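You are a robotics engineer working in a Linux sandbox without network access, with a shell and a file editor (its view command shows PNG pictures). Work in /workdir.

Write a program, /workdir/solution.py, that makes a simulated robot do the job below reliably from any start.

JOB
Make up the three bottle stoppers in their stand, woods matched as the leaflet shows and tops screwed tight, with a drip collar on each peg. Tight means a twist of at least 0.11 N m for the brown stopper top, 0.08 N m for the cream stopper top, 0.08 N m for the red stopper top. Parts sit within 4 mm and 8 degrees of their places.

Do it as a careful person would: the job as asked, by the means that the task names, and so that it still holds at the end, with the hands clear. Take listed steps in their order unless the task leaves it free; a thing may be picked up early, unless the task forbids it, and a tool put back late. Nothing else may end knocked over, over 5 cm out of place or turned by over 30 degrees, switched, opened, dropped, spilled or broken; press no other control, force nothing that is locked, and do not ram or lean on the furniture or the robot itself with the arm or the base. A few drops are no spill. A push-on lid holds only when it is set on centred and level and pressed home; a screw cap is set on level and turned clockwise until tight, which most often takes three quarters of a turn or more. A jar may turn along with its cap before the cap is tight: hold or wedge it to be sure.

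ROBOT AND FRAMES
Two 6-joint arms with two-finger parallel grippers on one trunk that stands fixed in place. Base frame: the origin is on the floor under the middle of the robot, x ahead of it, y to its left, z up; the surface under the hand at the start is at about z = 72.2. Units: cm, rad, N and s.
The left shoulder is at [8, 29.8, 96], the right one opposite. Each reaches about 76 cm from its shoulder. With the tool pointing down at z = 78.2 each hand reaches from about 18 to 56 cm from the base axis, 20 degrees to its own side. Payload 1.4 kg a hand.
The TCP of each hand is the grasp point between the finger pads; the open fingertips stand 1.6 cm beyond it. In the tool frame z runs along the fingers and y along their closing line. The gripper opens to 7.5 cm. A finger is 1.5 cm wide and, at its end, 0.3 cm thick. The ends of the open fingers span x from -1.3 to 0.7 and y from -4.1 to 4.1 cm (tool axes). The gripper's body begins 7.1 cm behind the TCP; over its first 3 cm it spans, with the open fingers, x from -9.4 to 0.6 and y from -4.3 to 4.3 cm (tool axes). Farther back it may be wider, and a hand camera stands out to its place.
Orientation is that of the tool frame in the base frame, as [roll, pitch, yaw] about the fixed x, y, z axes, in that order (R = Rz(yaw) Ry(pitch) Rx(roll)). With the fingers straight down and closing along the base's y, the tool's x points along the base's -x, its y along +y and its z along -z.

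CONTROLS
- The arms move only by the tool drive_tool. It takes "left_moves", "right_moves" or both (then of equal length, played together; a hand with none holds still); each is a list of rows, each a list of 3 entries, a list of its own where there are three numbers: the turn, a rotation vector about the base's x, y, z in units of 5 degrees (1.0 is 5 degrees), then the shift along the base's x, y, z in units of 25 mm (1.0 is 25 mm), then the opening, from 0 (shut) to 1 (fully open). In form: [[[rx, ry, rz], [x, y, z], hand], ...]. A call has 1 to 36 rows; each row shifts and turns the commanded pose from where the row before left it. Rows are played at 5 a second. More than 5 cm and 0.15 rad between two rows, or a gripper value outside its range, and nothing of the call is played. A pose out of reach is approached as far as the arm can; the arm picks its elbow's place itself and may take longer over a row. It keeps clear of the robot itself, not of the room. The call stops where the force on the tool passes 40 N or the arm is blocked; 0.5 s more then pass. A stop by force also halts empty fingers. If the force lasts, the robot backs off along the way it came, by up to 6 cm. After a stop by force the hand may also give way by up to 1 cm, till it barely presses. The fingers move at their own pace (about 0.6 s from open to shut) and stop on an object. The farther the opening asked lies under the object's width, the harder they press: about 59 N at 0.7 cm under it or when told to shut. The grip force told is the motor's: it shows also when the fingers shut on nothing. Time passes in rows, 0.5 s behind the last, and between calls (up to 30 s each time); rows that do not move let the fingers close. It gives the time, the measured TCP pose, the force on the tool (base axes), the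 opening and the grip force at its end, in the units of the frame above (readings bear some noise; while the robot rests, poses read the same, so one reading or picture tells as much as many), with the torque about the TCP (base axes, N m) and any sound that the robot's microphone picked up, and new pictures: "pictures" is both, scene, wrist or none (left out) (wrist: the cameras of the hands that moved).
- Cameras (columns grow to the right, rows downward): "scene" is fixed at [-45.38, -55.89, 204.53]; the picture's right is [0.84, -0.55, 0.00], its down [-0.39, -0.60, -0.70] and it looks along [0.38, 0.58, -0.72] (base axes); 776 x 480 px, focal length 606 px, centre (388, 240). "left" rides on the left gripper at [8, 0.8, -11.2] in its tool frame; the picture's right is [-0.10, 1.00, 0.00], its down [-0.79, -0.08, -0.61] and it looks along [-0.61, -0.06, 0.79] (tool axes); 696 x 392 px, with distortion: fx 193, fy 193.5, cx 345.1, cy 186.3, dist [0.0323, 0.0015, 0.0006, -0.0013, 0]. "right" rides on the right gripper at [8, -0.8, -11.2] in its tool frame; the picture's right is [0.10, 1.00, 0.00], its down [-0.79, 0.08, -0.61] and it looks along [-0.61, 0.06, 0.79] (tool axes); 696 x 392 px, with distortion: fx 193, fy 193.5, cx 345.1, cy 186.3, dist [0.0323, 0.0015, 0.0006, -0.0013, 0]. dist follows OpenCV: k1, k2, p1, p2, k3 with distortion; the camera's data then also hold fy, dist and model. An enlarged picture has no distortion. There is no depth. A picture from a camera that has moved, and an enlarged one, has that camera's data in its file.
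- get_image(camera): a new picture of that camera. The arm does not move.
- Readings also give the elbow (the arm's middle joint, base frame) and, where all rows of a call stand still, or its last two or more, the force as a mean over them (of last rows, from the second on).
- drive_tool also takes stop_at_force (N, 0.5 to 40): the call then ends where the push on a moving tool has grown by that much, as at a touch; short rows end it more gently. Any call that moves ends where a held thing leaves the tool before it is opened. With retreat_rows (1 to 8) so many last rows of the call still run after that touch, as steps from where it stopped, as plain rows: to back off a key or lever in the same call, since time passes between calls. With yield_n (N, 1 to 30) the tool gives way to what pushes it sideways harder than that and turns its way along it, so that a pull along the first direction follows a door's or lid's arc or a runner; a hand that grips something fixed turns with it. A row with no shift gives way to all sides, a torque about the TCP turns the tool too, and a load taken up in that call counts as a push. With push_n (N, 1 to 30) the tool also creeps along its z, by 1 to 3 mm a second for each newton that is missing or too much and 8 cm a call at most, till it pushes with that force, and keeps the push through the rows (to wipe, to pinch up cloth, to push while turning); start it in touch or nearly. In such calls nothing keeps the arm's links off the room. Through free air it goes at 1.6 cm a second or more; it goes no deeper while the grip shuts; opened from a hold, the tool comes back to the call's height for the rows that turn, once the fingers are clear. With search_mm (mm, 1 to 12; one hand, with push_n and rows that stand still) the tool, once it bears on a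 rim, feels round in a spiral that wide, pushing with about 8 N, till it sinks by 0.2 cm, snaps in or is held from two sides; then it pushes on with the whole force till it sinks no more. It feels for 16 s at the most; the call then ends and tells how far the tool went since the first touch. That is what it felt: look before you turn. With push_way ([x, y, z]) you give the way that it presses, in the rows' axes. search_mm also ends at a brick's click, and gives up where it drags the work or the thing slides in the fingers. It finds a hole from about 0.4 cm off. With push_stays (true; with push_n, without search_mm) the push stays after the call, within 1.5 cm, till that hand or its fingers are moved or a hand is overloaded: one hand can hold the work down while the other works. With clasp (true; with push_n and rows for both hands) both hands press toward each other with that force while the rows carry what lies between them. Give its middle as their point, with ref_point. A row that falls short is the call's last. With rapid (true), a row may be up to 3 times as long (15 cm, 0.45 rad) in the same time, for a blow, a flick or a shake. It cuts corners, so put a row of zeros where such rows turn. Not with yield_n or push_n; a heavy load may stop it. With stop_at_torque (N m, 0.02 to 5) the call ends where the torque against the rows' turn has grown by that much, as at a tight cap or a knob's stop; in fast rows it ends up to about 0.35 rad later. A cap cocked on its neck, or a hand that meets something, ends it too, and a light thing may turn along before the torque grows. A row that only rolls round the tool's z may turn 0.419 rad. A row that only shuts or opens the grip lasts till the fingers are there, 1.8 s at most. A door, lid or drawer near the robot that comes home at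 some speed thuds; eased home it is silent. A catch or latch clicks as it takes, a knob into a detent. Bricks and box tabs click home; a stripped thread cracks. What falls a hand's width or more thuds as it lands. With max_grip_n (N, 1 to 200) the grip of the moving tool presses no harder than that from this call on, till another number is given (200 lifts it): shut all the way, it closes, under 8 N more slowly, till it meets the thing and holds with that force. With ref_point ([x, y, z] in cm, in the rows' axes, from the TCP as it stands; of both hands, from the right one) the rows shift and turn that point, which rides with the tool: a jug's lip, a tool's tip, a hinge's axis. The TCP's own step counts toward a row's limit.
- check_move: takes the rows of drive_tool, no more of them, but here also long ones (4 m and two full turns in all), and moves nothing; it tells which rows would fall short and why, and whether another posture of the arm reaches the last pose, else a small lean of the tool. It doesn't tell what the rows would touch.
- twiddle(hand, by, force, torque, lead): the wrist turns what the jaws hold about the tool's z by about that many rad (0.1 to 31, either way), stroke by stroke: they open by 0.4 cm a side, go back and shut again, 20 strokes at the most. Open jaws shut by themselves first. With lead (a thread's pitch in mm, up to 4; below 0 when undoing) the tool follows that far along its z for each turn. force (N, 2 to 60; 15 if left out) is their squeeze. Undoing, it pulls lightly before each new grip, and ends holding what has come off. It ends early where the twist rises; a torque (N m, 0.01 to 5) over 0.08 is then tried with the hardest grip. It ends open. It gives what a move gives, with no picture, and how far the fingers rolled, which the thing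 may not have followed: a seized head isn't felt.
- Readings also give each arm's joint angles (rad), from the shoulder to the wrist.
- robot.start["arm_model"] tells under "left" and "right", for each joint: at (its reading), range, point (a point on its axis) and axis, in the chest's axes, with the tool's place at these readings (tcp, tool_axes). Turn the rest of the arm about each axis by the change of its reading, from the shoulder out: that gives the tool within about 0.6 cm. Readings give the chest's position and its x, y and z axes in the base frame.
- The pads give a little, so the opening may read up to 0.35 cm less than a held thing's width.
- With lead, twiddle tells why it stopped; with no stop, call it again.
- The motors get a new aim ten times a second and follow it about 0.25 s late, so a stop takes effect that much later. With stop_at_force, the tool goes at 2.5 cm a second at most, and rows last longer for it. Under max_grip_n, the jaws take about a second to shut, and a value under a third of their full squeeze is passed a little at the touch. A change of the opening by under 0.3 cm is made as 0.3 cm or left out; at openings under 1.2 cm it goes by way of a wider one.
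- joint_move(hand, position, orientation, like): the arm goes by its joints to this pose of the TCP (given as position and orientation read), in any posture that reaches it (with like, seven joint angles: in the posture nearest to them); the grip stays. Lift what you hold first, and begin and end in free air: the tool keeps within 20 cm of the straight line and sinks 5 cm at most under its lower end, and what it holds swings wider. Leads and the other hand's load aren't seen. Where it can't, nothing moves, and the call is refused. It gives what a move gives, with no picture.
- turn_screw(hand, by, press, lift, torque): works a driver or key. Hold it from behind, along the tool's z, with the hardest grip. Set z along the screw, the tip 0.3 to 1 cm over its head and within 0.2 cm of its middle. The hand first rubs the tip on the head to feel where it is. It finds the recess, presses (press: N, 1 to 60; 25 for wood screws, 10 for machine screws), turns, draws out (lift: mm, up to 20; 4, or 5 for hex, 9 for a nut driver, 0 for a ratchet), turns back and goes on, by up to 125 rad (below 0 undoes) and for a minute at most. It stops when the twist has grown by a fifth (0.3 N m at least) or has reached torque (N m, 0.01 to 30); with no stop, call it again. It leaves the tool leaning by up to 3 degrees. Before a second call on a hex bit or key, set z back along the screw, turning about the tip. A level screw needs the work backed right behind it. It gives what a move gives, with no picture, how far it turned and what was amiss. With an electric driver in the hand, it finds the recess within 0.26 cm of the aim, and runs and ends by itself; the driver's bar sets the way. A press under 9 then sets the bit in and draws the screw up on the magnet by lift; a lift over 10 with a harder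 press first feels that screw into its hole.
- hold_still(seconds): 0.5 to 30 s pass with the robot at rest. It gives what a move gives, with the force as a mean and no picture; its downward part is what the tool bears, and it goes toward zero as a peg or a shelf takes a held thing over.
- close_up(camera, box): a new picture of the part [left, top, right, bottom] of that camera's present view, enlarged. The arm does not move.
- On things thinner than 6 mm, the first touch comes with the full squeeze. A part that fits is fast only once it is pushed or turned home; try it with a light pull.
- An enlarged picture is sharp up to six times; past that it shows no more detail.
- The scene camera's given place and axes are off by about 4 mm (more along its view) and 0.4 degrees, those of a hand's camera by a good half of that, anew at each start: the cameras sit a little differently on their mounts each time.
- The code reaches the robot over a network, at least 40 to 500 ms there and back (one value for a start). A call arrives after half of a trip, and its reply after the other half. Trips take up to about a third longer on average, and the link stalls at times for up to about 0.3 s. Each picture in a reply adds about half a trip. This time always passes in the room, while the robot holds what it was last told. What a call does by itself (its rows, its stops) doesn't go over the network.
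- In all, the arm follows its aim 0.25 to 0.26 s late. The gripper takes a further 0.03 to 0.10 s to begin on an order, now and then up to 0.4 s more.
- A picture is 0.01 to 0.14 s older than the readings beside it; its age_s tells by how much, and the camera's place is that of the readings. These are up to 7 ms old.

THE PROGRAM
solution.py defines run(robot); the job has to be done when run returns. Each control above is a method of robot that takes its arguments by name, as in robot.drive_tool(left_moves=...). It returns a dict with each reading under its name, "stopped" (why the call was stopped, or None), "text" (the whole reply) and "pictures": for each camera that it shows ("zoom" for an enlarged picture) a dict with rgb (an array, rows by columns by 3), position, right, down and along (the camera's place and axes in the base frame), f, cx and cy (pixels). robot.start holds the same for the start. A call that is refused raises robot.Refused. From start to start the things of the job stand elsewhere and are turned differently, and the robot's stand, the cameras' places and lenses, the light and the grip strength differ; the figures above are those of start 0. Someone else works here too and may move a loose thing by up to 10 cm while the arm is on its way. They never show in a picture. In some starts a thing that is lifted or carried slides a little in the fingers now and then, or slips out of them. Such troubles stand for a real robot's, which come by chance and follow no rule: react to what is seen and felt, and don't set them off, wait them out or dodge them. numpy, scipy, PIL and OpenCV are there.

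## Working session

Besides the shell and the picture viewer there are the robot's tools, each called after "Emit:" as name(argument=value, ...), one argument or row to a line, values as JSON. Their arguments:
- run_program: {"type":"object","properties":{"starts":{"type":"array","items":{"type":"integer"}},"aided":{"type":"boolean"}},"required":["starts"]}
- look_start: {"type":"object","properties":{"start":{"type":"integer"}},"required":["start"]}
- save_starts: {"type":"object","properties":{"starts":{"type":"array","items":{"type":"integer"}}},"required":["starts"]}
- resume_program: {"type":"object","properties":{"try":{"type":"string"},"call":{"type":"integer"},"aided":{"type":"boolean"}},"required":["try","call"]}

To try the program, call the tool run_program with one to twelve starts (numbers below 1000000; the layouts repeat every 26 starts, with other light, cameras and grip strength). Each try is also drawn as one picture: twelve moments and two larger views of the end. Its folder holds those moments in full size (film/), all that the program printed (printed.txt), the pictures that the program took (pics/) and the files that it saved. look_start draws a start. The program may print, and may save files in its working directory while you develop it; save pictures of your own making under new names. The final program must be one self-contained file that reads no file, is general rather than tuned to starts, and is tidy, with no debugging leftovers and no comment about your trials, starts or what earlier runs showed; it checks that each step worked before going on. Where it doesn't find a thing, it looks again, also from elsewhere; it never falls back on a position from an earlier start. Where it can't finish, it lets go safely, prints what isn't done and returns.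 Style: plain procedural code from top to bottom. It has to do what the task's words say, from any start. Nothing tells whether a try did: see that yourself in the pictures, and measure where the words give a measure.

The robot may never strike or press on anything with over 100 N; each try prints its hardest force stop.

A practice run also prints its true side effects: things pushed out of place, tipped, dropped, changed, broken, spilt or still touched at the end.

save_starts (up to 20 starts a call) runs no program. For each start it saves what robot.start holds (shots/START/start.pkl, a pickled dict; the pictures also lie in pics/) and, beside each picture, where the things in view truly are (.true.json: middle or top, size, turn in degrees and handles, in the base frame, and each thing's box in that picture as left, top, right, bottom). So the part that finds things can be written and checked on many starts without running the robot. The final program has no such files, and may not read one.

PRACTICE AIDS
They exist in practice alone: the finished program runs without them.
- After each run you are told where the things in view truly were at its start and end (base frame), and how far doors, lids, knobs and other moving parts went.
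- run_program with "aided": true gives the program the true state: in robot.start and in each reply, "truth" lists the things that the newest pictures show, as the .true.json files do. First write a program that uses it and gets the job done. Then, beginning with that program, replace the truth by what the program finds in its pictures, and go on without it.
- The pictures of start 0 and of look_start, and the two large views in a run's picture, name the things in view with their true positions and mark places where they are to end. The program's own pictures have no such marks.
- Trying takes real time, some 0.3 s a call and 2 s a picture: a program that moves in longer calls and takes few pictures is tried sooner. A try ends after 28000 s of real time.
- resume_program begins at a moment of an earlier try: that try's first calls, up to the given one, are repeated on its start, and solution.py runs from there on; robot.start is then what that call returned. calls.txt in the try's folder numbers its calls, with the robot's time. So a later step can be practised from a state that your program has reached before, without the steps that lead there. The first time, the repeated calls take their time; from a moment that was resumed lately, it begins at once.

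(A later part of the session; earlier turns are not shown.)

```bash
cd /workdir && cat src/g_handling.py
```

```text
# ---------------------------------------------------------------- handling a part

# How high a hand hovers over a grasp, how hard it grips (N), and the opening under which it holds nothing.
HOVER = 5.5
GRIP = 40
EMPTY = 0.8
# The ways that a part may have moved between the pads: along the tool's x and z, and round the closing line.
SLIDES = [(0.7, 0, 0), (-0.7, 0, 0), (0, 0.8, 0), (0, 0, 0.15), (0, 0, -0.15), (0, 0, 0.35), (0, 0, -0.35)]


def title(part):
    return part['shape'] if ' ' in part['shape'] else f"{part['wood']} {part['shape']}"


def enlarge(view, shape, pose):
    return close_up(view, middle(shape, pose), max(length(shape) / 2, 2.0) + 1.2)


def confirm(hand, part):
    """Measures from close by where a loose part lies; it counts as lost where it is not found there."""
    shape, pose = part['shape'], part['pose']
    zoom = enlarge(look(hand), shape, pose)
    upright = angle_between(pose[1][:, 2], UP) < 8
    guesses = [(pose[0], np.eye(3))] if upright else [pose] + [reversed_pose(shape, pose)] * (kind(shape) == 'top')
    doubt = pose_doubt((0.3, 0.3, 0.12), 0.005 if upright else (0.05, 0.05, 0.15))
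    fits = [fit_round_about(shape, guess, [zoom], doubt, known_things([part])) for guess in guesses]
    found, share, count = max(fits, key=lambda fit: fit[1] + 0.05 * (fit is fits[0]))
    dev_log('confirm', title(part), [round(fit[1], 2) for fit in fits], count, 'moved', middle(shape, found) - middle(shape, pose), dev_miss(part, found))  #dev
    dev_shot('confirm', zoom, [(shape, found)])  #dev
    if share < ENOUGH[kind(shape)] - 0.05 or count < 25:
        part['sure'] = False
        raise Trouble(f'the {title(part)} is not where it was')
    part['pose'] = found


def check_hold(hand, view, spread):
    """Measures how the part lies in the hand; a large slide or turn has to fit clearly better."""
    arm = arms[hand]
    shape, tool = arm['held']['shape'], view['tool']
    expected = compose(tool, arm['hold'])
    zoom = enlarge(view, shape, expected)
    lean = 0.01 if shape in REVERSIBLE else 0.4 * spread
    doubt = pose_doubt((spread, 0.3 * spread, spread), (0.4 * lean, lean, 0.4 * lean), tool[1])
    slides = [(0, 0, 0)] + SLIDES
    starts = [shifted(turned(expected, tool[0] + tool[1] @ PAD, rotation(tool[1][:, 1] * turn)), tool[1] @ (x, 0, z))
              for x, z, turn in slides]
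    fits = [fit_part(shape, start, [unmasked(zoom)], doubt) for start in starts]
    pose, share, _ = max(fits, key=lambda fit: fit[1] * min(fit[2], fits[0][2]) * (1.15 if fit is fits[0] else 1))
    dev_keep('hold', zoom, shape=shape, expected=expected, spread=spread, tool=tool)  #dev
    dev_log('SLID', [round(float(fit[1] * fit[2])) for fit in fits]) if pose is not fits[0][0] else None  #dev
    dev_log('hold', title(arm['held']), share, _, 'slid', (middle(shape, pose) - middle(shape, expected)) @ tool[1], np.degrees(np.cross(expected[1][:, 2], pose[1][:, 2]) @ tool[1]), dev_miss(arm['held'], pose), 'ray', unit(pose[0] - view['eye'][0]))  #dev
    dev_shot('hold', zoom, [(shape, pose)])  #dev
    if share > 0.25:
        arm['hold'] = compose(inverse(tool), pose)


def centred(shape, hold):
    """How a part lies in the hand once the fingers have pushed it into their middle."""
    return shifted(hold, (0, -waist(shape, hold)[1], 0))


def pick_up(part, seat):
    """Takes a part on the cheapest way to its seat; tells the plan."""
    shape = part['shape']
    for _ in range(3):
        way, before = plan(part, seat), part['pose']
        if way['cost'] == math.inf:
            raise Trouble(f'no grasp was found for the {title(part)}')
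        hand = way['hand']
        dev_log('PLAN', title(part), hand, way['cost'], dev_turn(way['pose']), 'opening', way['opening'], 'stations', len(way['stations']))  #dev
        world['grasp'] = part, hand, way['pose'][1]
        park(OTHER[hand])
        arms[hand]['opening'] = way['opening']
        travel(hand, shifted(way['pose'], HOVER * UP))
        confirm(hand, part)
        step = waist(shape, part['pose']) - waist(shape, before)
        if np.linalg.norm(step) < 0.8 and angle_between(before[1][:, 2], part['pose'][1][:, 2]) < 8:
            break
    else:
        raise Trouble(f'the {title(part)} does not lie still')
    arm, grasp = arms[hand], shifted(way['pose'], step * (1, 1, 0))
    deeper = shifted(grasp, 0.3 * grasp[1][:, 2])
    if kind(shape) in ('top', 'stopper') and min(gaps(deeper, hand_balls(hand, way['opening']), [part])) > 0.4:
        grasp = deeper if joint_room(reach(hand, deeper)[0]) > 0.1 else grasp
    part['sure'] = False
    move(hand, shifted(grasp, 2.8 * UP))
    steer(hand, np.zeros(3), grasp[0], (0.9, 0.1))
    if np.linalg.norm(tool_pose(hand)[0] - grasp[0]) > 0.7:
        raise Trouble(f'the fingers did not get down to the {title(part)}')
    grip(hand, 0, GRIP)
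    hold = compose(inverse(tool_pose(hand)), part['pose'])
    dev_log('gripped', arm['width'], 'of', way['opening'] - SPARE, 'waist', waist(shape, hold))  #dev
    narrowest = min(2 * max(r for r, _ in PROFILES[shape]), length(shape))
    if not narrowest - 0.8 < arm['width'] < way['opening'] - 0.3:
        raise Trouble(f'the fingers did not close on the {title(part)}')
    if shape in REVERSIBLE and hold[1][2, 2] > 0:
        hold = reversed_pose(shape, hold)
    arm.update(held=part, hold=centred(shape, hold))
    part.update(pose=None, place=None, sure=True)
    move(hand, shifted(grasp, HOVER * UP))
    check_hold(hand, look(hand), 0.3)
    return way


def let_go(hand):
    """Opens the fingers a little and lifts them clear."""
    arm = arms[hand]
    grip(hand, min(arm['width'] + 1.0, FULL_OPENING))
    arm['held'] = None
    move(hand, shifted(tool_pose(hand), HOVER * UP))


def put_down(hand, pose, tool):
    """Lays the held part on the board."""
    part = arms[hand]['held']
    dev_log('PUT DOWN', title(part), dev_turn(tool), middle(part['shape'], pose))  #dev
    travel(hand, shifted(tool, 3 * UP))
    move(hand, shifted(tool, 1.0 * UP))
    steer(hand, np.zeros(3), tool[0], (0.3, -0.1))
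    part['pose'] = pose
    let_go(hand)
    if angle_between(pose[1][:, 2], UP) < 45:
        part['pose'] = middle(part['shape'], pose) * (1, 1, 0), np.eye(3)
    confirm(hand, part)


def fetch(part, place):
    """Brings a part into a hand in such a way that it can be seated; tells the hand and its pose at the seat."""
    for _ in range(4):
        lay = part['pose']
        way = pick_up(part, seat_pose(part['shape'], place))
        hand = way['hand']
        cost, tool = best_seating(hand, part, arms[hand]['hold'], seat_pose(part['shape'], place))
        detour = best_station(hand, part, arms[hand]['hold'], way['stations'] + [{'pose': lay, 'to come': 20.0}])
        dev_log('seating', cost, dev_turn(tool), 'detour', detour[0])  #dev
        if cost < detour[0]:
            return hand, tool
        if detour[0] == math.inf:
            break
        put_down(hand, *detour[1:])
    raise Trouble(f'the {title(part)} could not be taken the right way round')


# ---------------------------------------------------------------- seating a part

# Where the pecks come down, outward from the shoulder and to the side. A part that is pressed on a rim slides outward.
PECKS = [(-0.12, 0), (-0.12, 0), (-0.15, -0.13), (-0.15, 0.13), (0.08, 0), (-0.3, 0), (-0.12, -0.23), (-0.12, 0.23),
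         (0.1, -0.12), (0.1, 0.12)]


def find_entry(hand, shape, place):
    """Measures in one view how the part lies in the hand and where the hole, stud or peg is that it goes to."""
    view = look(hand)
    check_hold(hand, view, 0.15)
    y = (PEGS if shape == 'collar' else HOLES)[place]
    stand, share, _ = fit_edges(stand_outline, world['stand'], [view],
                                    pose_doubt((0.2, 0.2, 0.1), (0.003, 0.003, 0.01)), (0.4, 0.3, 0.2, 0.15))
    dev_log('  stand', share, _, difference(world['stand'], stand) * [1, 1, 1, 57, 57, 57])  #dev
    entry = compose(stand, (np.array([0, y, ENTRY[kind(shape)]]), np.eye(3)))[0]
    zoom = close_up(view, entry, 3.0)
    doubt = pose_doubt(0.05, 0.003)
    if kind(shape) in ('cone', 'stopper'):
        pose, share, _ = fit_edges(stand_outline, stand, [zoom], doubt, (0.15, 0.1, 0.1))
        seen = compose(pose, (np.array([0, y, ENTRY[kind(shape)]]), np.eye(3)))[0]
        dev_shot('entry', zoom, [], pose)  #dev
    else:
        target, foot = ('peg', STAND[1][2]) if shape == 'collar' else ('cone', SEATED['cone'])
        expected = compose(stand, (np.array([0, y, foot]), np.eye(3)))
        others = [(other, pose) for other, pose in things_in_view()
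                  if other != target or np.linalg.norm(pose[0] - expected[0]) > 2]
        pose, share, _ = fit_part(target, expected, [zoom], doubt, (0.2, 0.15, 0.1, 0.1), others)
        seen = pose[0] + pose[1][:, 2] * (ENTRY[kind(shape)] - foot)
        dev_shot('entry', zoom, [(target, pose)])  #dev
    dev_log('  entry', share, _, seen - entry, 'nominal', seen - on_stand(y, ENTRY[kind(shape)])[0])  #dev
    return seen if share > 0.3 else entry


def foot_of_held(hand):
    return compose(tool_pose(hand), arms[hand]['hold'])[0]


def level_over(hand, point):
    """Moves the held part upright to a point."""
    tool = tool_pose(hand)
    foot, axes = compose(tool, arms[hand]['hold'])
    move(hand, shifted(turned(tool, foot, swing(axes[:, 2], UP)), point - foot))


def insert(hand, place, tool):
    """Sets the held part over its hole, stud or peg, pecks till it sinks, and lowers it to its seat."""
    arm = arms[hand]
    shape = arm['held']['shape']
    depth = ENTRY[kind(shape)] - SEATED[kind(shape)]
    travel(hand, shifted(tool, (depth + 2.0) * UP))
    entry = find_entry(hand, shape, place)
    level_over(hand, entry + 1.3 * UP)
    outward = unit((entry - shoulder(hand)) * (1, 1, 0))
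    sideways = np.cross(UP, outward)
    for i, (out, side) in enumerate(PECKS):
        if i % 2 == 0:
            entry = find_entry(hand, shape, place)
            if angle_between(compose(tool_pose(hand), arm['hold'])[1][:, 2], UP) > 2.5:
                dev_log('  relevel', angle_between(compose(tool_pose(hand), arm['hold'])[1][:, 2], UP))  #dev
                level_over(hand, entry + 1.3 * UP)
        goal = entry + out * outward + side * sideways
        steer(hand, arm['hold'][0], goal, (0.9, 0.5))
        for _ in range(2):
            stray = (goal - foot_of_held(hand)) @ sideways
            if abs(stray) > 0.08:
                nudge(hand, stray * sideways)
        free, height = arm['aim'], foot_of_held(hand)[2] - entry[2]
        dev_log('peck', i, 'from', (foot_of_held(hand) - entry) @ np.array([outward, sideways, UP]).T)  #dev
        nudge(hand, -(height + 1.2) * UP, 0.15)
        for _ in range(4):
            miss = entry + side * sideways - foot_of_held(hand)
            dev_log('   at', (foot_of_held(hand) - entry) @ np.array([outward, sideways, UP]).T)  #dev
            if miss[2] > 0.35:
                drive(hand, [shifted(free, -(height + depth + 0.3) * UP)], 0.2, rests=0)
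                return entry
            nudge(hand, unit(miss * (1, 1, 0)) * np.clip(1.5 * np.linalg.norm(miss[:2]), 0.15, 0.35), 0.2)
        drive(hand, [shifted(free, 1.2 * UP)], 0.4, rests=0)
    raise Trouble(f"the {title(arm['held'])} does not go on")


def press_home(hand, entry):
    """Pushes the held part down till it is at the height of its seat, and eases a hard push before the fingers open."""
    shape, pushed = arms[hand]['held']['shape'], 0.0
    for _ in range(3):
        left = foot_of_held(hand)[2] - entry[2] + ENTRY[kind(shape)] - SEATED[kind(shape)]
        dev_log('  home', foot_of_held(hand) - entry, left)  #dev
        if left < 0.15:
            break
        pushed += min(left + 0.3, 1.0)
        nudge(hand, -min(left + 0.3, 1.0) * UP, 0.2)
    if pushed > 1:
        nudge(hand, pushed * UP, 0.2)


def fit_at_seat(part, place, views):
    """Looks for a part on or over its seat. Notes its pose (none if it is not there) and its place if it sits well."""
    shape = part['shape']
    seat = seat_pose(shape, place)
    others = [thing for thing in known_things([part]) if np.linalg.norm((thing[1][0] - seat[0])[:2]) > 2]
    snug = pose_doubt((0.1, 0.1, 0.05), 0.01)
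    askew = pose_doubt((0.1, 0.1, 0.3), (0.05, 0.05, 0.01))
    fits = [fit_part(shape, seat, views, snug, others=others)]
    fits += [fit_part(shape, shifted(seat, height * UP), views, askew, others=others)
             for height in np.linspace(0, ENTRY[kind(shape)] - SEATED[kind(shape)], 4)]
    pose, share, _ = max(fits, key=lambda fit: fit[1] + 0.12 * (fit is fits[0]))
    dev_keep('seat', views[0], shape=shape, seat=seat, others=others, stand=world['stand']) if views else None  #dev
    dev_log('SEATED?', title(part), place, [round(fit[1], 2) for fit in fits], _, pose[0] - seat[0], angle_between(pose[1][:, 2], UP), dev_miss(part, seat))  #dev
    dev_shot('seated', views[0], [(shape, pose)]) if views else None  #dev
    part.update(pose=pose if share > ENOUGH[kind(shape)] - 0.08 else None, place=None)
    if part['pose'] is not None and np.linalg.norm(pose[0] - seat[0]) < 0.45 and angle_between(pose[1][:, 2], UP) < 8:
        part.update(pose=seat, place=None if kind(shape) == 'top' else place)


def set_in_place(hand, place, tool):
    part = arms[hand]['held']
    press_home(hand, insert(hand, place, tool))
    seat = seat_pose(part['shape'], place)
    part.update(pose=seat, sure=False)
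    let_go(hand)
    fit_at_seat(part, place, [enlarge(look(hand), part['shape'], seat)])
    if part['place'] is None:
        part['pose'] = seat
        raise Trouble(f'the {title(part)} does not sit at its place')
    part['sure'] = True
```

```bash
cd /workdir && awk '{n=substr($1,2)+0; if (n>=118 && n<=143) print}' runs/040_start65/log.txt | cut -c1-260; sed -n 118,143p runs/040_start65/calls.txt | cut -c1-300
```

```text
[119 163s] sight left True 0.29 185 0.9 [ 0.09 -0.13 -0.06  0.05  0.25 -0.12] 2.62
[120 163s] hold steel cone 0.51 138 slid [ 0.08  0.02 -0.05] [-1.17  1.11  0.84]  ray [ 0.77 -0.26 -0.59]
[120 163s] seating 1.17 h-16 l37 detour 20.0
[123 169s] sight left True 0.3 162 0.86 [ 0.04 -0.12 -0.05  0.4   0.08 -0.21] 3.42
[124 169s] hold steel cone 0.52 140 slid [ 0.03  0.01 -0.06] [ 0.05  0.15 -0.04]  ray [ 0.78 -0.28 -0.56]
[124 169s]   stand 0.76 186 [ 0.06  0.04 -0.02 -0.16 -0.1   0.12]
[125 169s]   entry 0.56 85 [0.04 0.03 0.04] nominal [0.11 0.08 0.04]
[128 172s] sight left True 0.29 151 0.84 [-0.01 -0.14  0.02  0.2   0.08 -0.23] 2.43
[129 172s] hold steel cone 0.52 138 slid [ 0.01 -0.01  0.05] [-0.03 -0.16  0.03]  ray [ 0.79 -0.29 -0.54]
[129 172s]   stand 0.78 172 [ 0.08  0.08 -0.05 -0.18 -0.06 -0.02]
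[130 172s]   entry 0.57 87 [0.06 0.03 0.03] nominal [0.13 0.12 0.  ]
[131 175s]   steer 0.9 [-0.25  0.35 -0.76] -> [ 0.25 -0.    0.36]
[132 176s]   steer 0.5 [ 0.25 -0.   -0.04] -> [ 0.   -0.03 -0.1 ]
[132 176s] peck 0 from [-0.14  0.02  0.6 ]
[133 177s]    at [ 0.01 -0.07 -0.93]
[134 179s]   home [-0.06  0.04 -3.46] 0.34
[135 180s]   home [-0.08 -0.   -3.46] 0.34
[136 180s]   home [ 0.07 -0.13 -3.49] 0.31
[142 187s]   by board 0.69 0.69
[142 187s] STAND [ 6.6  -0.22 -0.  ] 1.56 0.77 163 []
[142 187s] sight left True 0.28 147 0.8 [ 0.05 -0.03  0.03  0.19  0.08 -0.09] 0.88
[143 187s] SEATED? steel cone right [np.float64(0.55), np.float64(0.57), np.float64(0.28), np.float64(0.17), np.float64(0.15)] 76 [-0.    0.07  0.03] 0.6 
[143 187s]   rss 237 cpu 32
[143 187s]    option steel cone left left 1.95
[143 187s]    option steel cone left left 0.48
[143 187s]    option steel cone middle right 2.17
[143 187s]    option steel cone middle left 0.48
[143 187s] STEP 0 middle steel cone
[143 187s] PLAN steel cone left 0.48 h15 l35 opening 3.91 stations 0
118 163.3 s hold_still
119 163.5 s get_image
120 163.9 s close_up
121 167.6 s drive_tool
122 168.8 s hold_still
123 169.1 s get_image
124 169.5 s close_up
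125 170.0 s close_up
126 171.1 s drive_tool
127 172.3 s hold_still
128 172.5 s get_image
129 173.0 s close_up
130 173.6 s close_up
131 174.7 s drive_tool
132 175.6 s drive_tool
133 177.1 s drive_tool
134 178.6 s drive_tool
135 179.5 s drive_tool
136 180.4 s drive_tool
137 181.4 s drive_tool
138 182.8 s drive_tool
139 183.9 s drive_tool
140 185.4 s drive_tool
141 186.6 s hold_still
142 186.8 s get_image
143 187.3 s close_up
```

```bash
cd /workdir && cat src/d_motion.py src/i_job.py
```

```text
# ---------------------------------------------------------------- keeping clear

# The middle of the pads, in tool axes.
PAD = np.array([-0.05, 0.0, 1.0])

# Balls that fill a finger: height along the tool, radius, and places along the tool's x.
FINGER = [(1.45, 0.15, (0.55, 0.1, -0.4)), (0.8, 0.22, (0.5, -0.3, -1.05)), (0.0, 0.28, (0.45, -0.6, -1.7)),
          (-1.0, 0.38, (0.35, -0.7, -1.7, -2.6)), (-2.0, 0.6, (0.1, -1.2, -2.4, -3.4)),
          (-3.3, 0.85, (-0.1, -1.8, -3.5, -5.2)), (-5.1, 1.2, (-0.5, -2.8, -5.0, -6.8, -8.4))]
PALM = ([(x, y, -7.8, 1.3) for x in (0, -2.7, -5.4, -8.1) for y in (-4.8, -2.4, 0, 2.4, 4.8)]
        + [(-4.4, 0, -11.5, 3.0), (-4.4, 0, -16.6, 4.0), (-4.4, 0, -22.0, 4.5), (2, 0, -12, 1.5), (5.5, 0, -12.5, 1.5)])


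def hand_balls(hand, opening):
    """Rows of centre and radius, in tool axes, of balls that fill a hand at an opening (or at many)."""
    fingers = [(x, side * r, z, r) for z, r, xs in FINGER for x in xs for side in (-1, 1)]
    balls = np.array(fingers + PALM + [(9, 0.8 * SIDE[hand], -12.5, 1.9)])
    balls[:, 3] += 0.025 * np.linalg.norm(balls[:, :3] - PAD, axis=1)
    apart = np.zeros_like(balls)
    apart[:len(fingers), 1] = np.sign(balls[:len(fingers), 1]) / 2
    return balls + np.multiply.outer(opening, apart)


def gaps(poses, balls, but=()):
    """For each pose, the least gap from the balls to the surfaces below and to everything else."""
    points = poses[0][..., None, :] + balls[..., :3] @ np.swapaxes(poses[1], -1, -2)
    local = in_stand_axes(points)
    below = np.minimum(points[..., 2] - TABLE, box_distance(points, BOARD))
    over_stand = (np.abs(local[..., :2]) < STAND[1][:2]).all(-1)
    below = np.minimum(below, np.where(over_stand, local[..., 2] - STAND[1][2], np.inf))
    beside = np.minimum(box_distance(points, RACK), box_distance(local, (STAND[0], STAND[1] - 0.6 * UP)))
    beside = np.minimum(beside, body_distance(points) - 1.5)
    low, high = points.reshape(-1, 3).min(0) - 12, points.reshape(-1, 3).max(0) + 12
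    for shape, pose in known_things(but):
        if (pose[0] > low).all() and (pose[0] < high).all():
            beside = np.minimum(beside, part_distance(points, shape, pose))
    if world['leaflet'] is not None:
        beside = np.minimum(beside, box_distance((points - world['leaflet'][0]) @ world['leaflet'][1], LEAFLET))
    return (below - balls[..., 3]).min(-1), (beside - balls[..., 3]).min(-1)


def loaded_balls(hand):
    arm = arms[hand]
    balls = hand_balls(hand, max(arm['opening'], arm['width']))
    if arm['held'] is None:
        return balls
    points = arm['hold'][0] + skin(arm['held']['shape']) @ arm['hold'][1].T
    return np.vstack([balls, np.c_[points, np.zeros(len(points))]])


# ---------------------------------------------------------------- moving

# How far the aim may lead the reading, and how stiff the joints are (N cm for a rad).
LEAD = np.array([0.8, 0.8, 1.3, 0.04, 0.04, 0.04])
STIFFNESS = np.array([8000, 8000, 8000, 1000, 1000, 1000])
# What a route counts as being short of room where it may touch something.
GRAZE = 10.0


def joint_path(start, goal):
    return np.linspace(start, goal, int(np.abs(goal - start).max() / 0.06) + 2)


def raised(hand, q):
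    """Joint angles over these: with the tool shifted up and back, or else with the whole arm swung up."""
    pose = link_frames(hand, q, arms[hand]['errors'])[-1]
    back = unit((shoulder(hand) - pose[0]) * (1, 1, 0))
    lifts = [rough_joints(hand, shifted(pose, up * UP + pull * back))
             for up, pull in ((3, 0), (6, 0), (6, 3), (10, 0), (10, 4), (14, 2), (14, 8), (20, 12))]
    swings = [q + angle * np.array([0, -1, elbow, wrist, 0, 0])
              for angle in (0.1, 0.25) for elbow, wrist in ((0, 0), (0.5, 0), (0, 0.7))]
    return [q] + [lift for lift in lifts + swings if joint_room(lift) > min(0.06, joint_room(q) - 0.01)]


def route(hand, goal):
    """Joint angles that lead to the goal by way of raised poses, and how much the room on the way is short of ample."""
    arm = arms[hand]
    balls = loaded_balls(hand)

    def clear(q):
        below, beside = gaps(link_frames(hand, q, arm['errors'])[-1], balls)
        return np.minimum(0.4 * below, beside)

    def fault(a, b):
        path = joint_path(a, b)
        places, room = link_frames(hand, path, arm['errors'])[-1][0], clear(path)
        wanted = np.min([gap - 0.15 + 0.2 * np.linalg.norm((places - place) * (1.5, 1.5, 0.2), axis=1)
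                         for place, gap in ends], 0)
        return max(0.0, (np.minimum(wanted, 3.0) - room).max()) + GRAZE * (room < np.minimum(wanted, 0.7) - 0.4).any()

    ends = [(link_frames(hand, q, arm['errors'])[-1][0], clear(q)) for q in (arm['q'], goal)]
    ups = [(q, fault(arm['q'], q)) for q in raised(hand, arm['q'])]
    downs = [(q, fault(q, goal)) for q in raised(hand, goal)]
    ways = [(f + g, np.abs(np.diff([arm['q'], a, b, goal], axis=0)).max(1).sum() / 30, a, b)
            for a, f in ups for b, g in downs]
    least, stops, short = math.inf, None, GRAZE
    for at_ends, way, a, b in sorted(ways, key=lambda way: way[0] + way[1]):
        if at_ends + way < least:
            faults = at_ends + fault(a, b)
            if faults + way < least:
                least, stops, short = faults + way, [arm['q'], a, b, goal], faults
    dev_log('  route', hand, short, min(clear(joint_path(a, b)).min() for a, b in zip(stops, stops[1:])), [gap for _, gap in ends]) if short > 0.2 else None  #dev
    if short >= GRAZE:
        raise Trouble('there is no clear way for the arm')
    return stops, short


def travel_to_joints(hand, goal):
    """Follows a route, slowly where it is narrow."""
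    stops, short = route(hand, goal)
    readings = []
    for a, b in zip(stops, stops[1:]):
        if np.abs(a - b).max() > 1e-6:
            readings += list(zip(*link_frames(hand, joint_path(a, b)[1:])[-1]))
    if readings:
        drive(hand, readings, 1.0 if short < 0.4 else 0.4)


def travel(hand, pose):
    """Brings the TCP to a pose through free air."""
    q = reach(hand, pose)[0]
    if joint_room(q) < 0:
        raise Trouble('a pose is out of reach')
    travel_to_joints(hand, q)


def move(hand, pose, pace=0.4):
    """Moves the TCP straight to a pose; the aim keeps its lead over the reading, to make up for sag and friction."""
    arm = arms[hand]
    q, reading = reach(hand, pose)
    if not np.isfinite(q).all():
        raise Trouble('a pose is out of reach')
    lead = np.clip(difference(arm['reading'], arm['aim']), -LEAD, LEAD)
    drive(hand, [nudged(reading, lead)], pace, rests=0)


def nudge(hand, step, pace=0.4):
    """Shifts the aim by a step that is given in the board frame."""
    arm = arms[hand]
    drive(hand, [shifted(arm['aim'], step @ correction(hand, arm['q'])[1])], pace, rests=0)


def steer(hand, local, goal, heights):
    """Works a point of the tool down to each height over a goal, taking out what it strays at every step."""
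    for height in heights:
        tool = tool_pose(hand)
        miss = goal + height * UP - tool[0] - tool[1] @ local
        if np.linalg.norm(miss[:2]) > 0.04 or abs(miss[2]) > 0.12:
            nudge(hand, miss * (0.85, 0.85, 1.0 if abs(miss[2]) > 0.12 else 0.0))
            dev_log('  steer', height, miss, '->', goal + height * UP - tool_pose(hand)[0] - tool_pose(hand)[1] @ local)  #dev


def grip(hand, opening, force=FULL_GRIP):
    arms[hand]['opening'] = opening
    return drive(hand, [], max_grip_n=force)


def pressing(hand, pose, point, push):
    """The aim under which the tool, held up at a pose, pushes with a force (N) at a point."""
    q = reach(hand, pose)[0]
    if not np.isfinite(q).all():
        raise Trouble('a pose is out of reach')
    frames = link_frames(hand, q + np.vstack([np.zeros(6), 1e-4 * np.eye(6)]), arms[hand]['errors'])[-1]
    slopes = np.array([difference((frames[0][0], frames[1][0]), (p, r)) for p, r in zip(*frames)][1:]) / 1e-4
    torques = slopes @ np.r_[push, np.cross(point - pose[0], push)]
    return link_frames(hand, q + torques / STIFFNESS)[-1]
# ---------------------------------------------------------------- the job

# How often a step is tried, and after how many troubles in all the job is given up.
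ATTEMPTS = 7
TROUBLES = 35


def open_steps():
    """What is left to do: the stage on the leaflet, the place, and the parts that would serve."""
    steps = []
    for place, (ring, top) in WOODS.items():
        stoppers = [part for part in world['parts'] if kind(part['shape']) == 'stopper' and part['wood'] == top]
        stage = 2 if stoppers else len(stack_at(place))
        wanted = [('cone', 'steel'), ('ring', ring), (top + ' top', top)][stage]
        parts = [part for part in world['parts'] if (part['shape'], part['wood']) == wanted and part['place'] is None]
        if not stoppers or stoppers[0]['place'] != place or stoppers[0]['shape'].startswith('loose'):
            steps.append((stage, place, stoppers or parts))
    collars = [part for part in world['parts'] if part['shape'] == 'collar']
    return steps + [(3, place, [part for part in collars if part['place'] is None])
                    for place in PEGS if all(part['place'] != place for part in collars)]


def choose_step(tries):
    """The stage, place and part of the easiest step of the earliest stage that can be worked on."""
    steps = [(stage, place, part) for stage, place, parts in open_steps() for part in parts
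             if tries.count((stage, place)) < ATTEMPTS]
    steps = [step for step in steps if step[0] == min(stage for stage, _, _ in steps)]

    def effort(step):
        stage, place, part = step
        if part['pose'] is None:
            return math.inf
        way = plan(part, seat_pose(part['shape'], place))
        far_side_first = 0.1 * HOLES[place] * SIDE[way['hand']]
        dev_log('   option', title(part), place, way['hand'], way['cost'])  #dev
        cost = np.clip(way['cost'], 4.0, 50.0) + 0.05 * min(way['cost'], 4.0)
        return cost + far_side_first + 3 * tries.count((stage, place))

    return min(steps, key=effort) if len(steps) > 1 else (steps or [None])[0]


def do_step(place, part):
    on_its_stud = np.linalg.norm(part['pose'][0] - seat_pose(part['shape'], place)[0]) < 1
    hand, tool = fetch(part, place)
    arm = arms[hand]
    if kind(part['shape']) == 'top' and not (on_its_stud and cone_came_along(hand, place)):
        screw_on(hand, place, tool)
    if arm['held']['shape'].startswith('loose'):
        tighten(hand)
        cost, tool = best_seating(hand, arm['held'], arm['hold'], seat_pose('stopper', place))
        if cost == math.inf:
            raise Trouble(f"the {title(arm['held'])} can't be brought to its hole as it is held")
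    set_in_place(hand, place, tool)


def own_seat(part, point, within):
    """The place under a point where the part belongs and could sit, if there is one."""
    for _, place, parts in open_steps():
        if among(part, parts) and np.linalg.norm((seat_pose(part['shape'], place)[0] - point)[:2]) < within:
            return place
    return None


def lay_aside(hand):
    """Puts a held stopper back in its hole, or else the held part on a free spot, as flat as the hand can."""
    arm = arms[hand]
    part, shape = arm['held'], arm['held']['shape']
    check_hold(hand, look(hand), 0.4)
    place = own_seat(part, np.zeros(3), math.inf)
    if kind(shape) == 'stopper' and part['sure']:
        part['sure'] = False
        cost, tool = best_seating(hand, part, arm['hold'], seat_pose(shape, place))
        if cost < math.inf:
            return set_in_place(hand, place, tool)
    for tilt in RESTS[shape] + (60, 45, 20, 0):
        stations = [{'pose': pose, 'to come': 0.0}
                    for spot in clear_spots(part)[:8] for pose in poses_on_spot(shape, spot, tilt)[::2]]
        cost, pose, tool = best_station(hand, part, arm['hold'], stations)
        if cost < math.inf:
            return put_down(hand, pose, tool)
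    raise Trouble(f'there is no place to put the {title(part)} down')


def note_drop(hand):
    """Takes a part that has left the hand to be on the seat or the surface below."""
    arm = arms[hand]
    part, pose = arm['held'], compose(tool_pose(hand), arm['hold'])
    print(f'The {title(part)} slipped out of the fingers.')
    place = own_seat(part, pose[0], 1.5)
    below = np.r_[waist(part['shape'], pose)[:2], surface_height(waist(part['shape'], pose))]
    part.update(pose=poses_on_spot(part['shape'], below, RESTS[part['shape']][0])[0] if place is None
                else seat_pose(part['shape'], place), sure=False)
    arm['held'] = None


def free_hands():
    """Notes what the hands have dropped, lifts them clear and lays aside what they still hold."""
    for hand, arm in arms.items():
        if arm['held'] is not None:
            grip(hand, 0, GRIP)
            if arm['width'] < EMPTY:
                note_drop(hand)
        elif arm['opening'] == 0:
            grip(hand, min(arm['width'] + SPARE, FULL_OPENING))
        if arm['sightings'] and tool_pose(hand)[0][2] < 14:
            arm['aim'] = arm['reading']
            lifts = [shifted(tool_pose(hand), height * UP) for height in (HOVER, 4.0, 2.5)]
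            move(hand, max(lifts, key=lambda lift: min(joint_room(reach(hand, lift)[0]), 0.02)))
    for hand, arm in arms.items():
        if arm['held'] is not None:
            park(OTHER[hand])
            arm['held']['pose'] = None
            lay_aside(hand)


def find_again():
    """Looks from several sides at the parts in doubt, round about for those that are gone, then all over the board."""
    for hand in SIDE:
        parts = [part for part in world['parts']
                 if not part['sure'] and part['pose'] is not None and nearer_hand(part['pose'][0]) == hand]
        spots = [middle(part['shape'], part['pose']) for part in parts]
        views = inspect(hand, spots)
        for part, spot in zip(parts, spots):
            part.update(place=None, sure=True)
            place = own_seat(part, spot, 1.5)
            if place is None:
                part['pose'] = None
            else:
                fit_at_seat(part, place, best_views(views, spot, 3))
        if views and lost_parts():
            recognise(views, spots)
            take_stock(hand, views)
    if lost_parts():
        survey()


def work():
    """Does step after step and checks the stand at the end; after any trouble it frees the hands and looks anew."""
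    tries, troubles, in_order, checked = [], 0, False, False
    while troubles < TROUBLES:
        try:
            if not in_order:
                free_hands()
                find_again()
                in_order = True
                dev_state('found')  #dev
            step = choose_step(tries)
            if step is None and checked:
                return
            if step is None:
                for part in world['parts']:
                    part['sure'] = part['place'] is None or kind(part['shape']) not in ('stopper', 'collar')
                in_order, checked = False, True
                continue
            stage, place, part = step
            tries.append((stage, place))
            checked = False
            dev_log('STEP', stage, place, title(part))  #dev
            if part['pose'] is None:
                raise Trouble(f'the {title(part)} has not been found')
            do_step(place, part)
            world['grasp'] = None
            dev_state(title(part))  #dev
        except (Trouble, np.linalg.LinAlgError) as trouble:
            troubles, in_order = troubles + 1, False
            world['failed'] += [world['grasp']] if world['grasp'] else []
            world['grasp'] = None
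            print(f'Trying again: {trouble}.')
            dev_log('TROUBLE', trouble)  #dev
            dev_state('trouble')  #dev


def finish():
    """Lets go of whatever is still held, parks both arms and tells how the job stands."""
    for _ in range(3):
        try:
            free_hands()
            for hand in SIDE:
                park(hand)
            break
        except Trouble as trouble:
            print(f'The hands are not clear yet: {trouble}.')
    for stage, place, _ in open_steps():
        print(f"Not done: the {place} {('cone', 'ring', 'top', 'collar')[stage]}.")
    if not open_steps():
        print('All three stoppers are made up and tight, and both collars are on their pegs.')


def run(robot):
    begin(robot)
    work()
    finish()
```

```bash
cd /workdir && cat dev.py && ls runs/040_start65 | head -30 && grep -n "STAND" runs/040_start65/log.txt | head -40
```

```text
import pickle as _pickle, time as _time, os as _os
np.set_printoptions(precision=2, suppress=True, linewidth=220)
_dev = dict(n=0, time=0, truth=None, t0=_time.time(), quiet=False, offline=False)
def dev_log(*a):
    s = ' '.join(str(np.round(x, 2)) if isinstance(x, (float, np.floating)) else str(x) for x in a)
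    if _dev['offline']:
        if not _dev['quiet']: print(s)
        return
    with open('log.txt', 'a') as f: f.write(f"[{_dev['n']} {_dev['time']:.0f}s] {s}\n")
def dev_call(control, arguments, reply):
    _dev['n'] += 1
    _dev['time'] = reply.get('time', _dev['time'])
    if reply.get('truth'): _dev['truth'] = reply['truth']
    extra = [l for l in reply['text'].split('\n') if not l.startswith(('time', 'left', 'right', 'chest', 'pictures', 'truth', 'stops so far')) and 'times; it has' not in l and not l.startswith('taken') and l.strip()]
    if control == 'drive_tool':
        for h in arms:
            if h + '_moves' in arguments:
                F = np.array(reply.get(h + '_ft_force', [0, 0, 0]))
                if np.linalg.norm(F) > 26 or reply['stopped']: dev_log('  force', h, F, 'q', arms[h]['q'], 'w', arms[h]['width'])
    if reply['stopped'] or extra: dev_log('  call', control, {k: v for k, v in arguments.items() if 'moves' not in k and k != 'pictures'}, 'STOPPED' if reply['stopped'] else '', '|'.join(extra)[:300])
def dev_slim(view):
    return {k: (cv2.imencode('.png', v)[1] if k == 'blocked' else v) for k, v in view.items() if k not in ('smooth', 'gradients', 'rgb')}
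def dev_fat(view):
    v = dict(view); v['jpg'] = v.get('jpg', v.get('rgb')); v['rgb'] = cv2.imdecode(v['jpg'], -1); v['blocked'] = cv2.imdecode(v['blocked'], -1)
    v['smooth'] = np.uint16(cv2.GaussianBlur(v['rgb'] * SHADES, (0, 0), 0.8)); return v
def dev_save(name, obj):
    _pickle.dump(obj, open(name + '.pkl', 'wb'))

class _Offline:
    class Refused(Exception): pass
    def __init__(self, start): self.start = start
def dev_offline(start=0):
    _dev['offline'] = True
    begin(_Offline(_pickle.load(open(f'/workdir/shots/{start}/start.pkl', 'rb'))))
def dev_truth(hand=None, show=True):
    """truth in the board frame"""
    out = []
    for t in _dev['truth'] or []:
        if 'board' in t['name']: _dev['board'] = np.array(t['centre'][:2] + [73.4])
    for t in _dev['truth'] or []:
        out.append(dict(t, c=np.array(t['centre']) - _dev['board']))
    return out
def dev_near(point, radius=6):
    return '; '.join(f"{t['name'].split()[0]} {t['name'].split()[-1]} {t['c']} y{t['yaw']:.0f} t{t['tilt']}" for t in dev_truth() if np.linalg.norm((t['c'] - point)[:2]) < radius and 'board' not in t['name'] or 'stand' in t['name'])
def dev_state(name):
    import resource; dev_log('  rss', resource.getrusage(resource.RUSAGE_SELF).ru_maxrss // 1024, 'cpu', int(_time.process_time()))
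    A = {h: dict(a, **({'sample view': dev_slim(a['sample view'])} if 'sample view' in a else {})) for h, a in arms.items()}
    dev_save('s%04d_%s' % (_dev['n'], name.replace(' ', '_')), dict(arms=A, world={k: v for k, v in world.items() if k not in ('robot', 'vote')}, n=_dev['n'], board=_dev.get('board')))
def dev_resume(robot, path):
    d = _pickle.load(open(path, 'rb'))
    begin(robot); arms.update(d['arms']); world.update(d.get('world', {})); _dev['n'] = d.get('n', 0); _dev['board'] = d.get('board')
    for a in arms.values():
        if 'sample view' in a: a['sample view'] = dev_fat(a['sample view'])
    old = {h: arms[h]['reading'] for h in arms}
    take_readings(robot.start)
    for h in arms:
        off = difference(old[h], arms[h]['reading'])
        if np.abs(off).max() > 0.3: arms[h]['aim'] = arms[h]['reading']; dev_log('resume differs', h, off)
    return d

def dev_survey(path):
    """load a survey offline"""
    d = _pickle.load(open(path, 'rb')); dev_offline(0); arms.update(d['arms'])
    views = [dev_fat(v) for v in d['views'] + d.get('more', [])]; _dev['spots'] = d.get('spots')
    for v in views:
        half = v['width']/2
        for side in (-1, 1):
            c = [(x, side*(half+out), z) for x, z, th in ((0.9, 1.8, 0.5), (-0.7, 1.8, 0.5), (0.9, -4.5, 2.6), (0.9, -6.0, 2.6), (-9.4, -4.2, 1.0)) for out in (-0.05, th)]
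            e = compose(inverse(v['reading']), v['given'])
            cv2.fillConvexPoly(v['blocked'], cv2.convexHull(np.round(project(v, np.array(c), e)).astype(np.int32)), 255)
    _dev['truth'] = d['truth']
    return views
def dev_draw(items, views, name='m', size=200, cols=8):
    """items: (shape, pose, label); one row of crops for each"""
    rows = []
    for shape, pose, label in items:
        c = middle(shape, pose); crops = []
        good = [v for v in views if in_picture(v, c[None])[0]]
        good.sort(key=lambda v: np.linalg.norm(v['eye'][0]-c)/v['focal'][0])
        for v in good[:cols]:
            px = project(v, c); rad = (length(shape)/2+1.6)*np.abs(project(v, c+0.1*np.eye(3))-px).max()/0.1
            k = size/2/rad; M = np.array([[k, 0, size/2-k*px[0]], [0, k, size/2-k*px[1]]])
            im = cv2.warpAffine(v['rgb'], M, (size, size), flags=cv2.INTER_CUBIC)
            P, T, s = outline(shape, pose, v['eye'][0]); s &= in_sight(v, P)
            for p in project(v, P[s]): cv2.circle(im, tuple(np.round((M@np.r_[p, 1])*16).astype(int)), 10 if size < 300 else 16, (0, 255, 0), -1, cv2.LINE_AA, 4)
            crops.append(im)
        crops += [np.zeros((size, size, 3), np.uint8)]*(cols-len(crops))
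        row = np.hstack(crops); cv2.putText(row, label, (2, 12), 0, 0.42, (0, 255, 255)); rows.append(row)
    cv2.imwrite(f'/workdir/v/{name}.png', np.vstack(rows)[..., ::-1])

def dev_turn(T):
    z=T[1][:,2]; y=T[1][:,1]; h=math.degrees(math.atan2(-y[0],y[1])); cant=math.degrees(math.asin(y[2]))
    return f"h{h:.0f} l{math.degrees(math.atan2(z@direction(h,90),-z[2])):.0f}"+(f" c{cant:.0f}" if abs(cant)>2 else '')
def dev_miss(part, pose):
    """estimate minus truth"""
    if not _dev['truth']: return ''
    shape = part['shape']
    if kind(shape) == 'stopper': shape = 'cone'
    try: T = [t for t in dev_truth() if t['name'].split()[-1] == kind(shape)]
    except Exception: return 'no board'
    if not T: return 'no truth'
    c = middle(shape, pose); t = min(T, key=lambda t: np.linalg.norm(t['c'] - c))
    return f"err {c - t['c']} tilt {angle_between(pose[1][:, 2], UP):.1f}/{t['tilt']}"
def dev_peek(hand):
    return ''
def dev_shot(name, view, items, stand=None):
    if _dev['offline']: return
    im = cv2.imdecode(view['jpg'], -1); pts = []
    for shape, pose in items:
        P, T, s = outline(shape, pose, view['eye'][0]); pts.append(P[s])
    if stand is not None: pts.append(stand_outline(stand, view)[0])
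    for P in pts:
        for p in project(view, P): cv2.circle(im, tuple(np.round(p*16).astype(int).tolist()), 18, (0, 255, 0), -1, cv2.LINE_AA, 4)
    cv2.putText(im, f"{_dev['n']} {name}", (4, 22), 0, 0.8, (255, 255, 0), 2)
    cv2.imwrite(f"z{_dev['n']:04d}_{name}.jpg", im[..., ::-1])
def dev_hook(*a): pass

def dev_stand():
    try: return [f"true {t['c'][:2]} {t['yaw']}" for t in dev_truth() if t['name'].endswith('stand')]
    except Exception: return ''
def dev_keep(name, view, **data):
    if _dev['offline']: return
    v = dev_slim(view)
    try: T = dev_truth()
    except Exception: T = None
    dev_save('k%04d_%s' % (_dev['n'], name), dict(data, view=v, truth=T))

def dev_missing(views, spots):
    if _dev['offline'] or _dev.get('missing', 0) > 3: return
    _dev['missing'] = _dev.get('missing', 0) + 1
    dev_state('missing')
    try: T = dev_truth()
    except Exception: T = None
    dev_save('m%04d' % _dev['n'], dict(views=[dev_slim(v) for v in views], spots=spots, truth=T))
calls.txt
film
film.png
k0120_hold.pkl
k0124_hold.pkl
k0129_hold.pkl
k0143_seat.pkl
k0155_hold.pkl
k0159_hold.pkl
k0164_hold.pkl
k0175_seat.pkl
k0187_hold.pkl
k0191_hold.pkl
k0196_hold.pkl
k0208_seat.pkl
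k0220_hold.pkl
k0224_hold.pkl
k0229_hold.pkl
k0239_seat.pkl
k0286_hold.pkl
k0290_hold.pkl
k0295_hold.pkl
k0306_seat.pkl
k0318_hold.pkl
k0322_hold.pkl
k0327_hold.pkl
k0339_seat.pkl
k0352_hold.pkl
k0356_hold.pkl
k0361_hold.pkl
77:[142 187s] STAND [ 6.6  -0.22 -0.  ] 1.56 0.77 163 []
```

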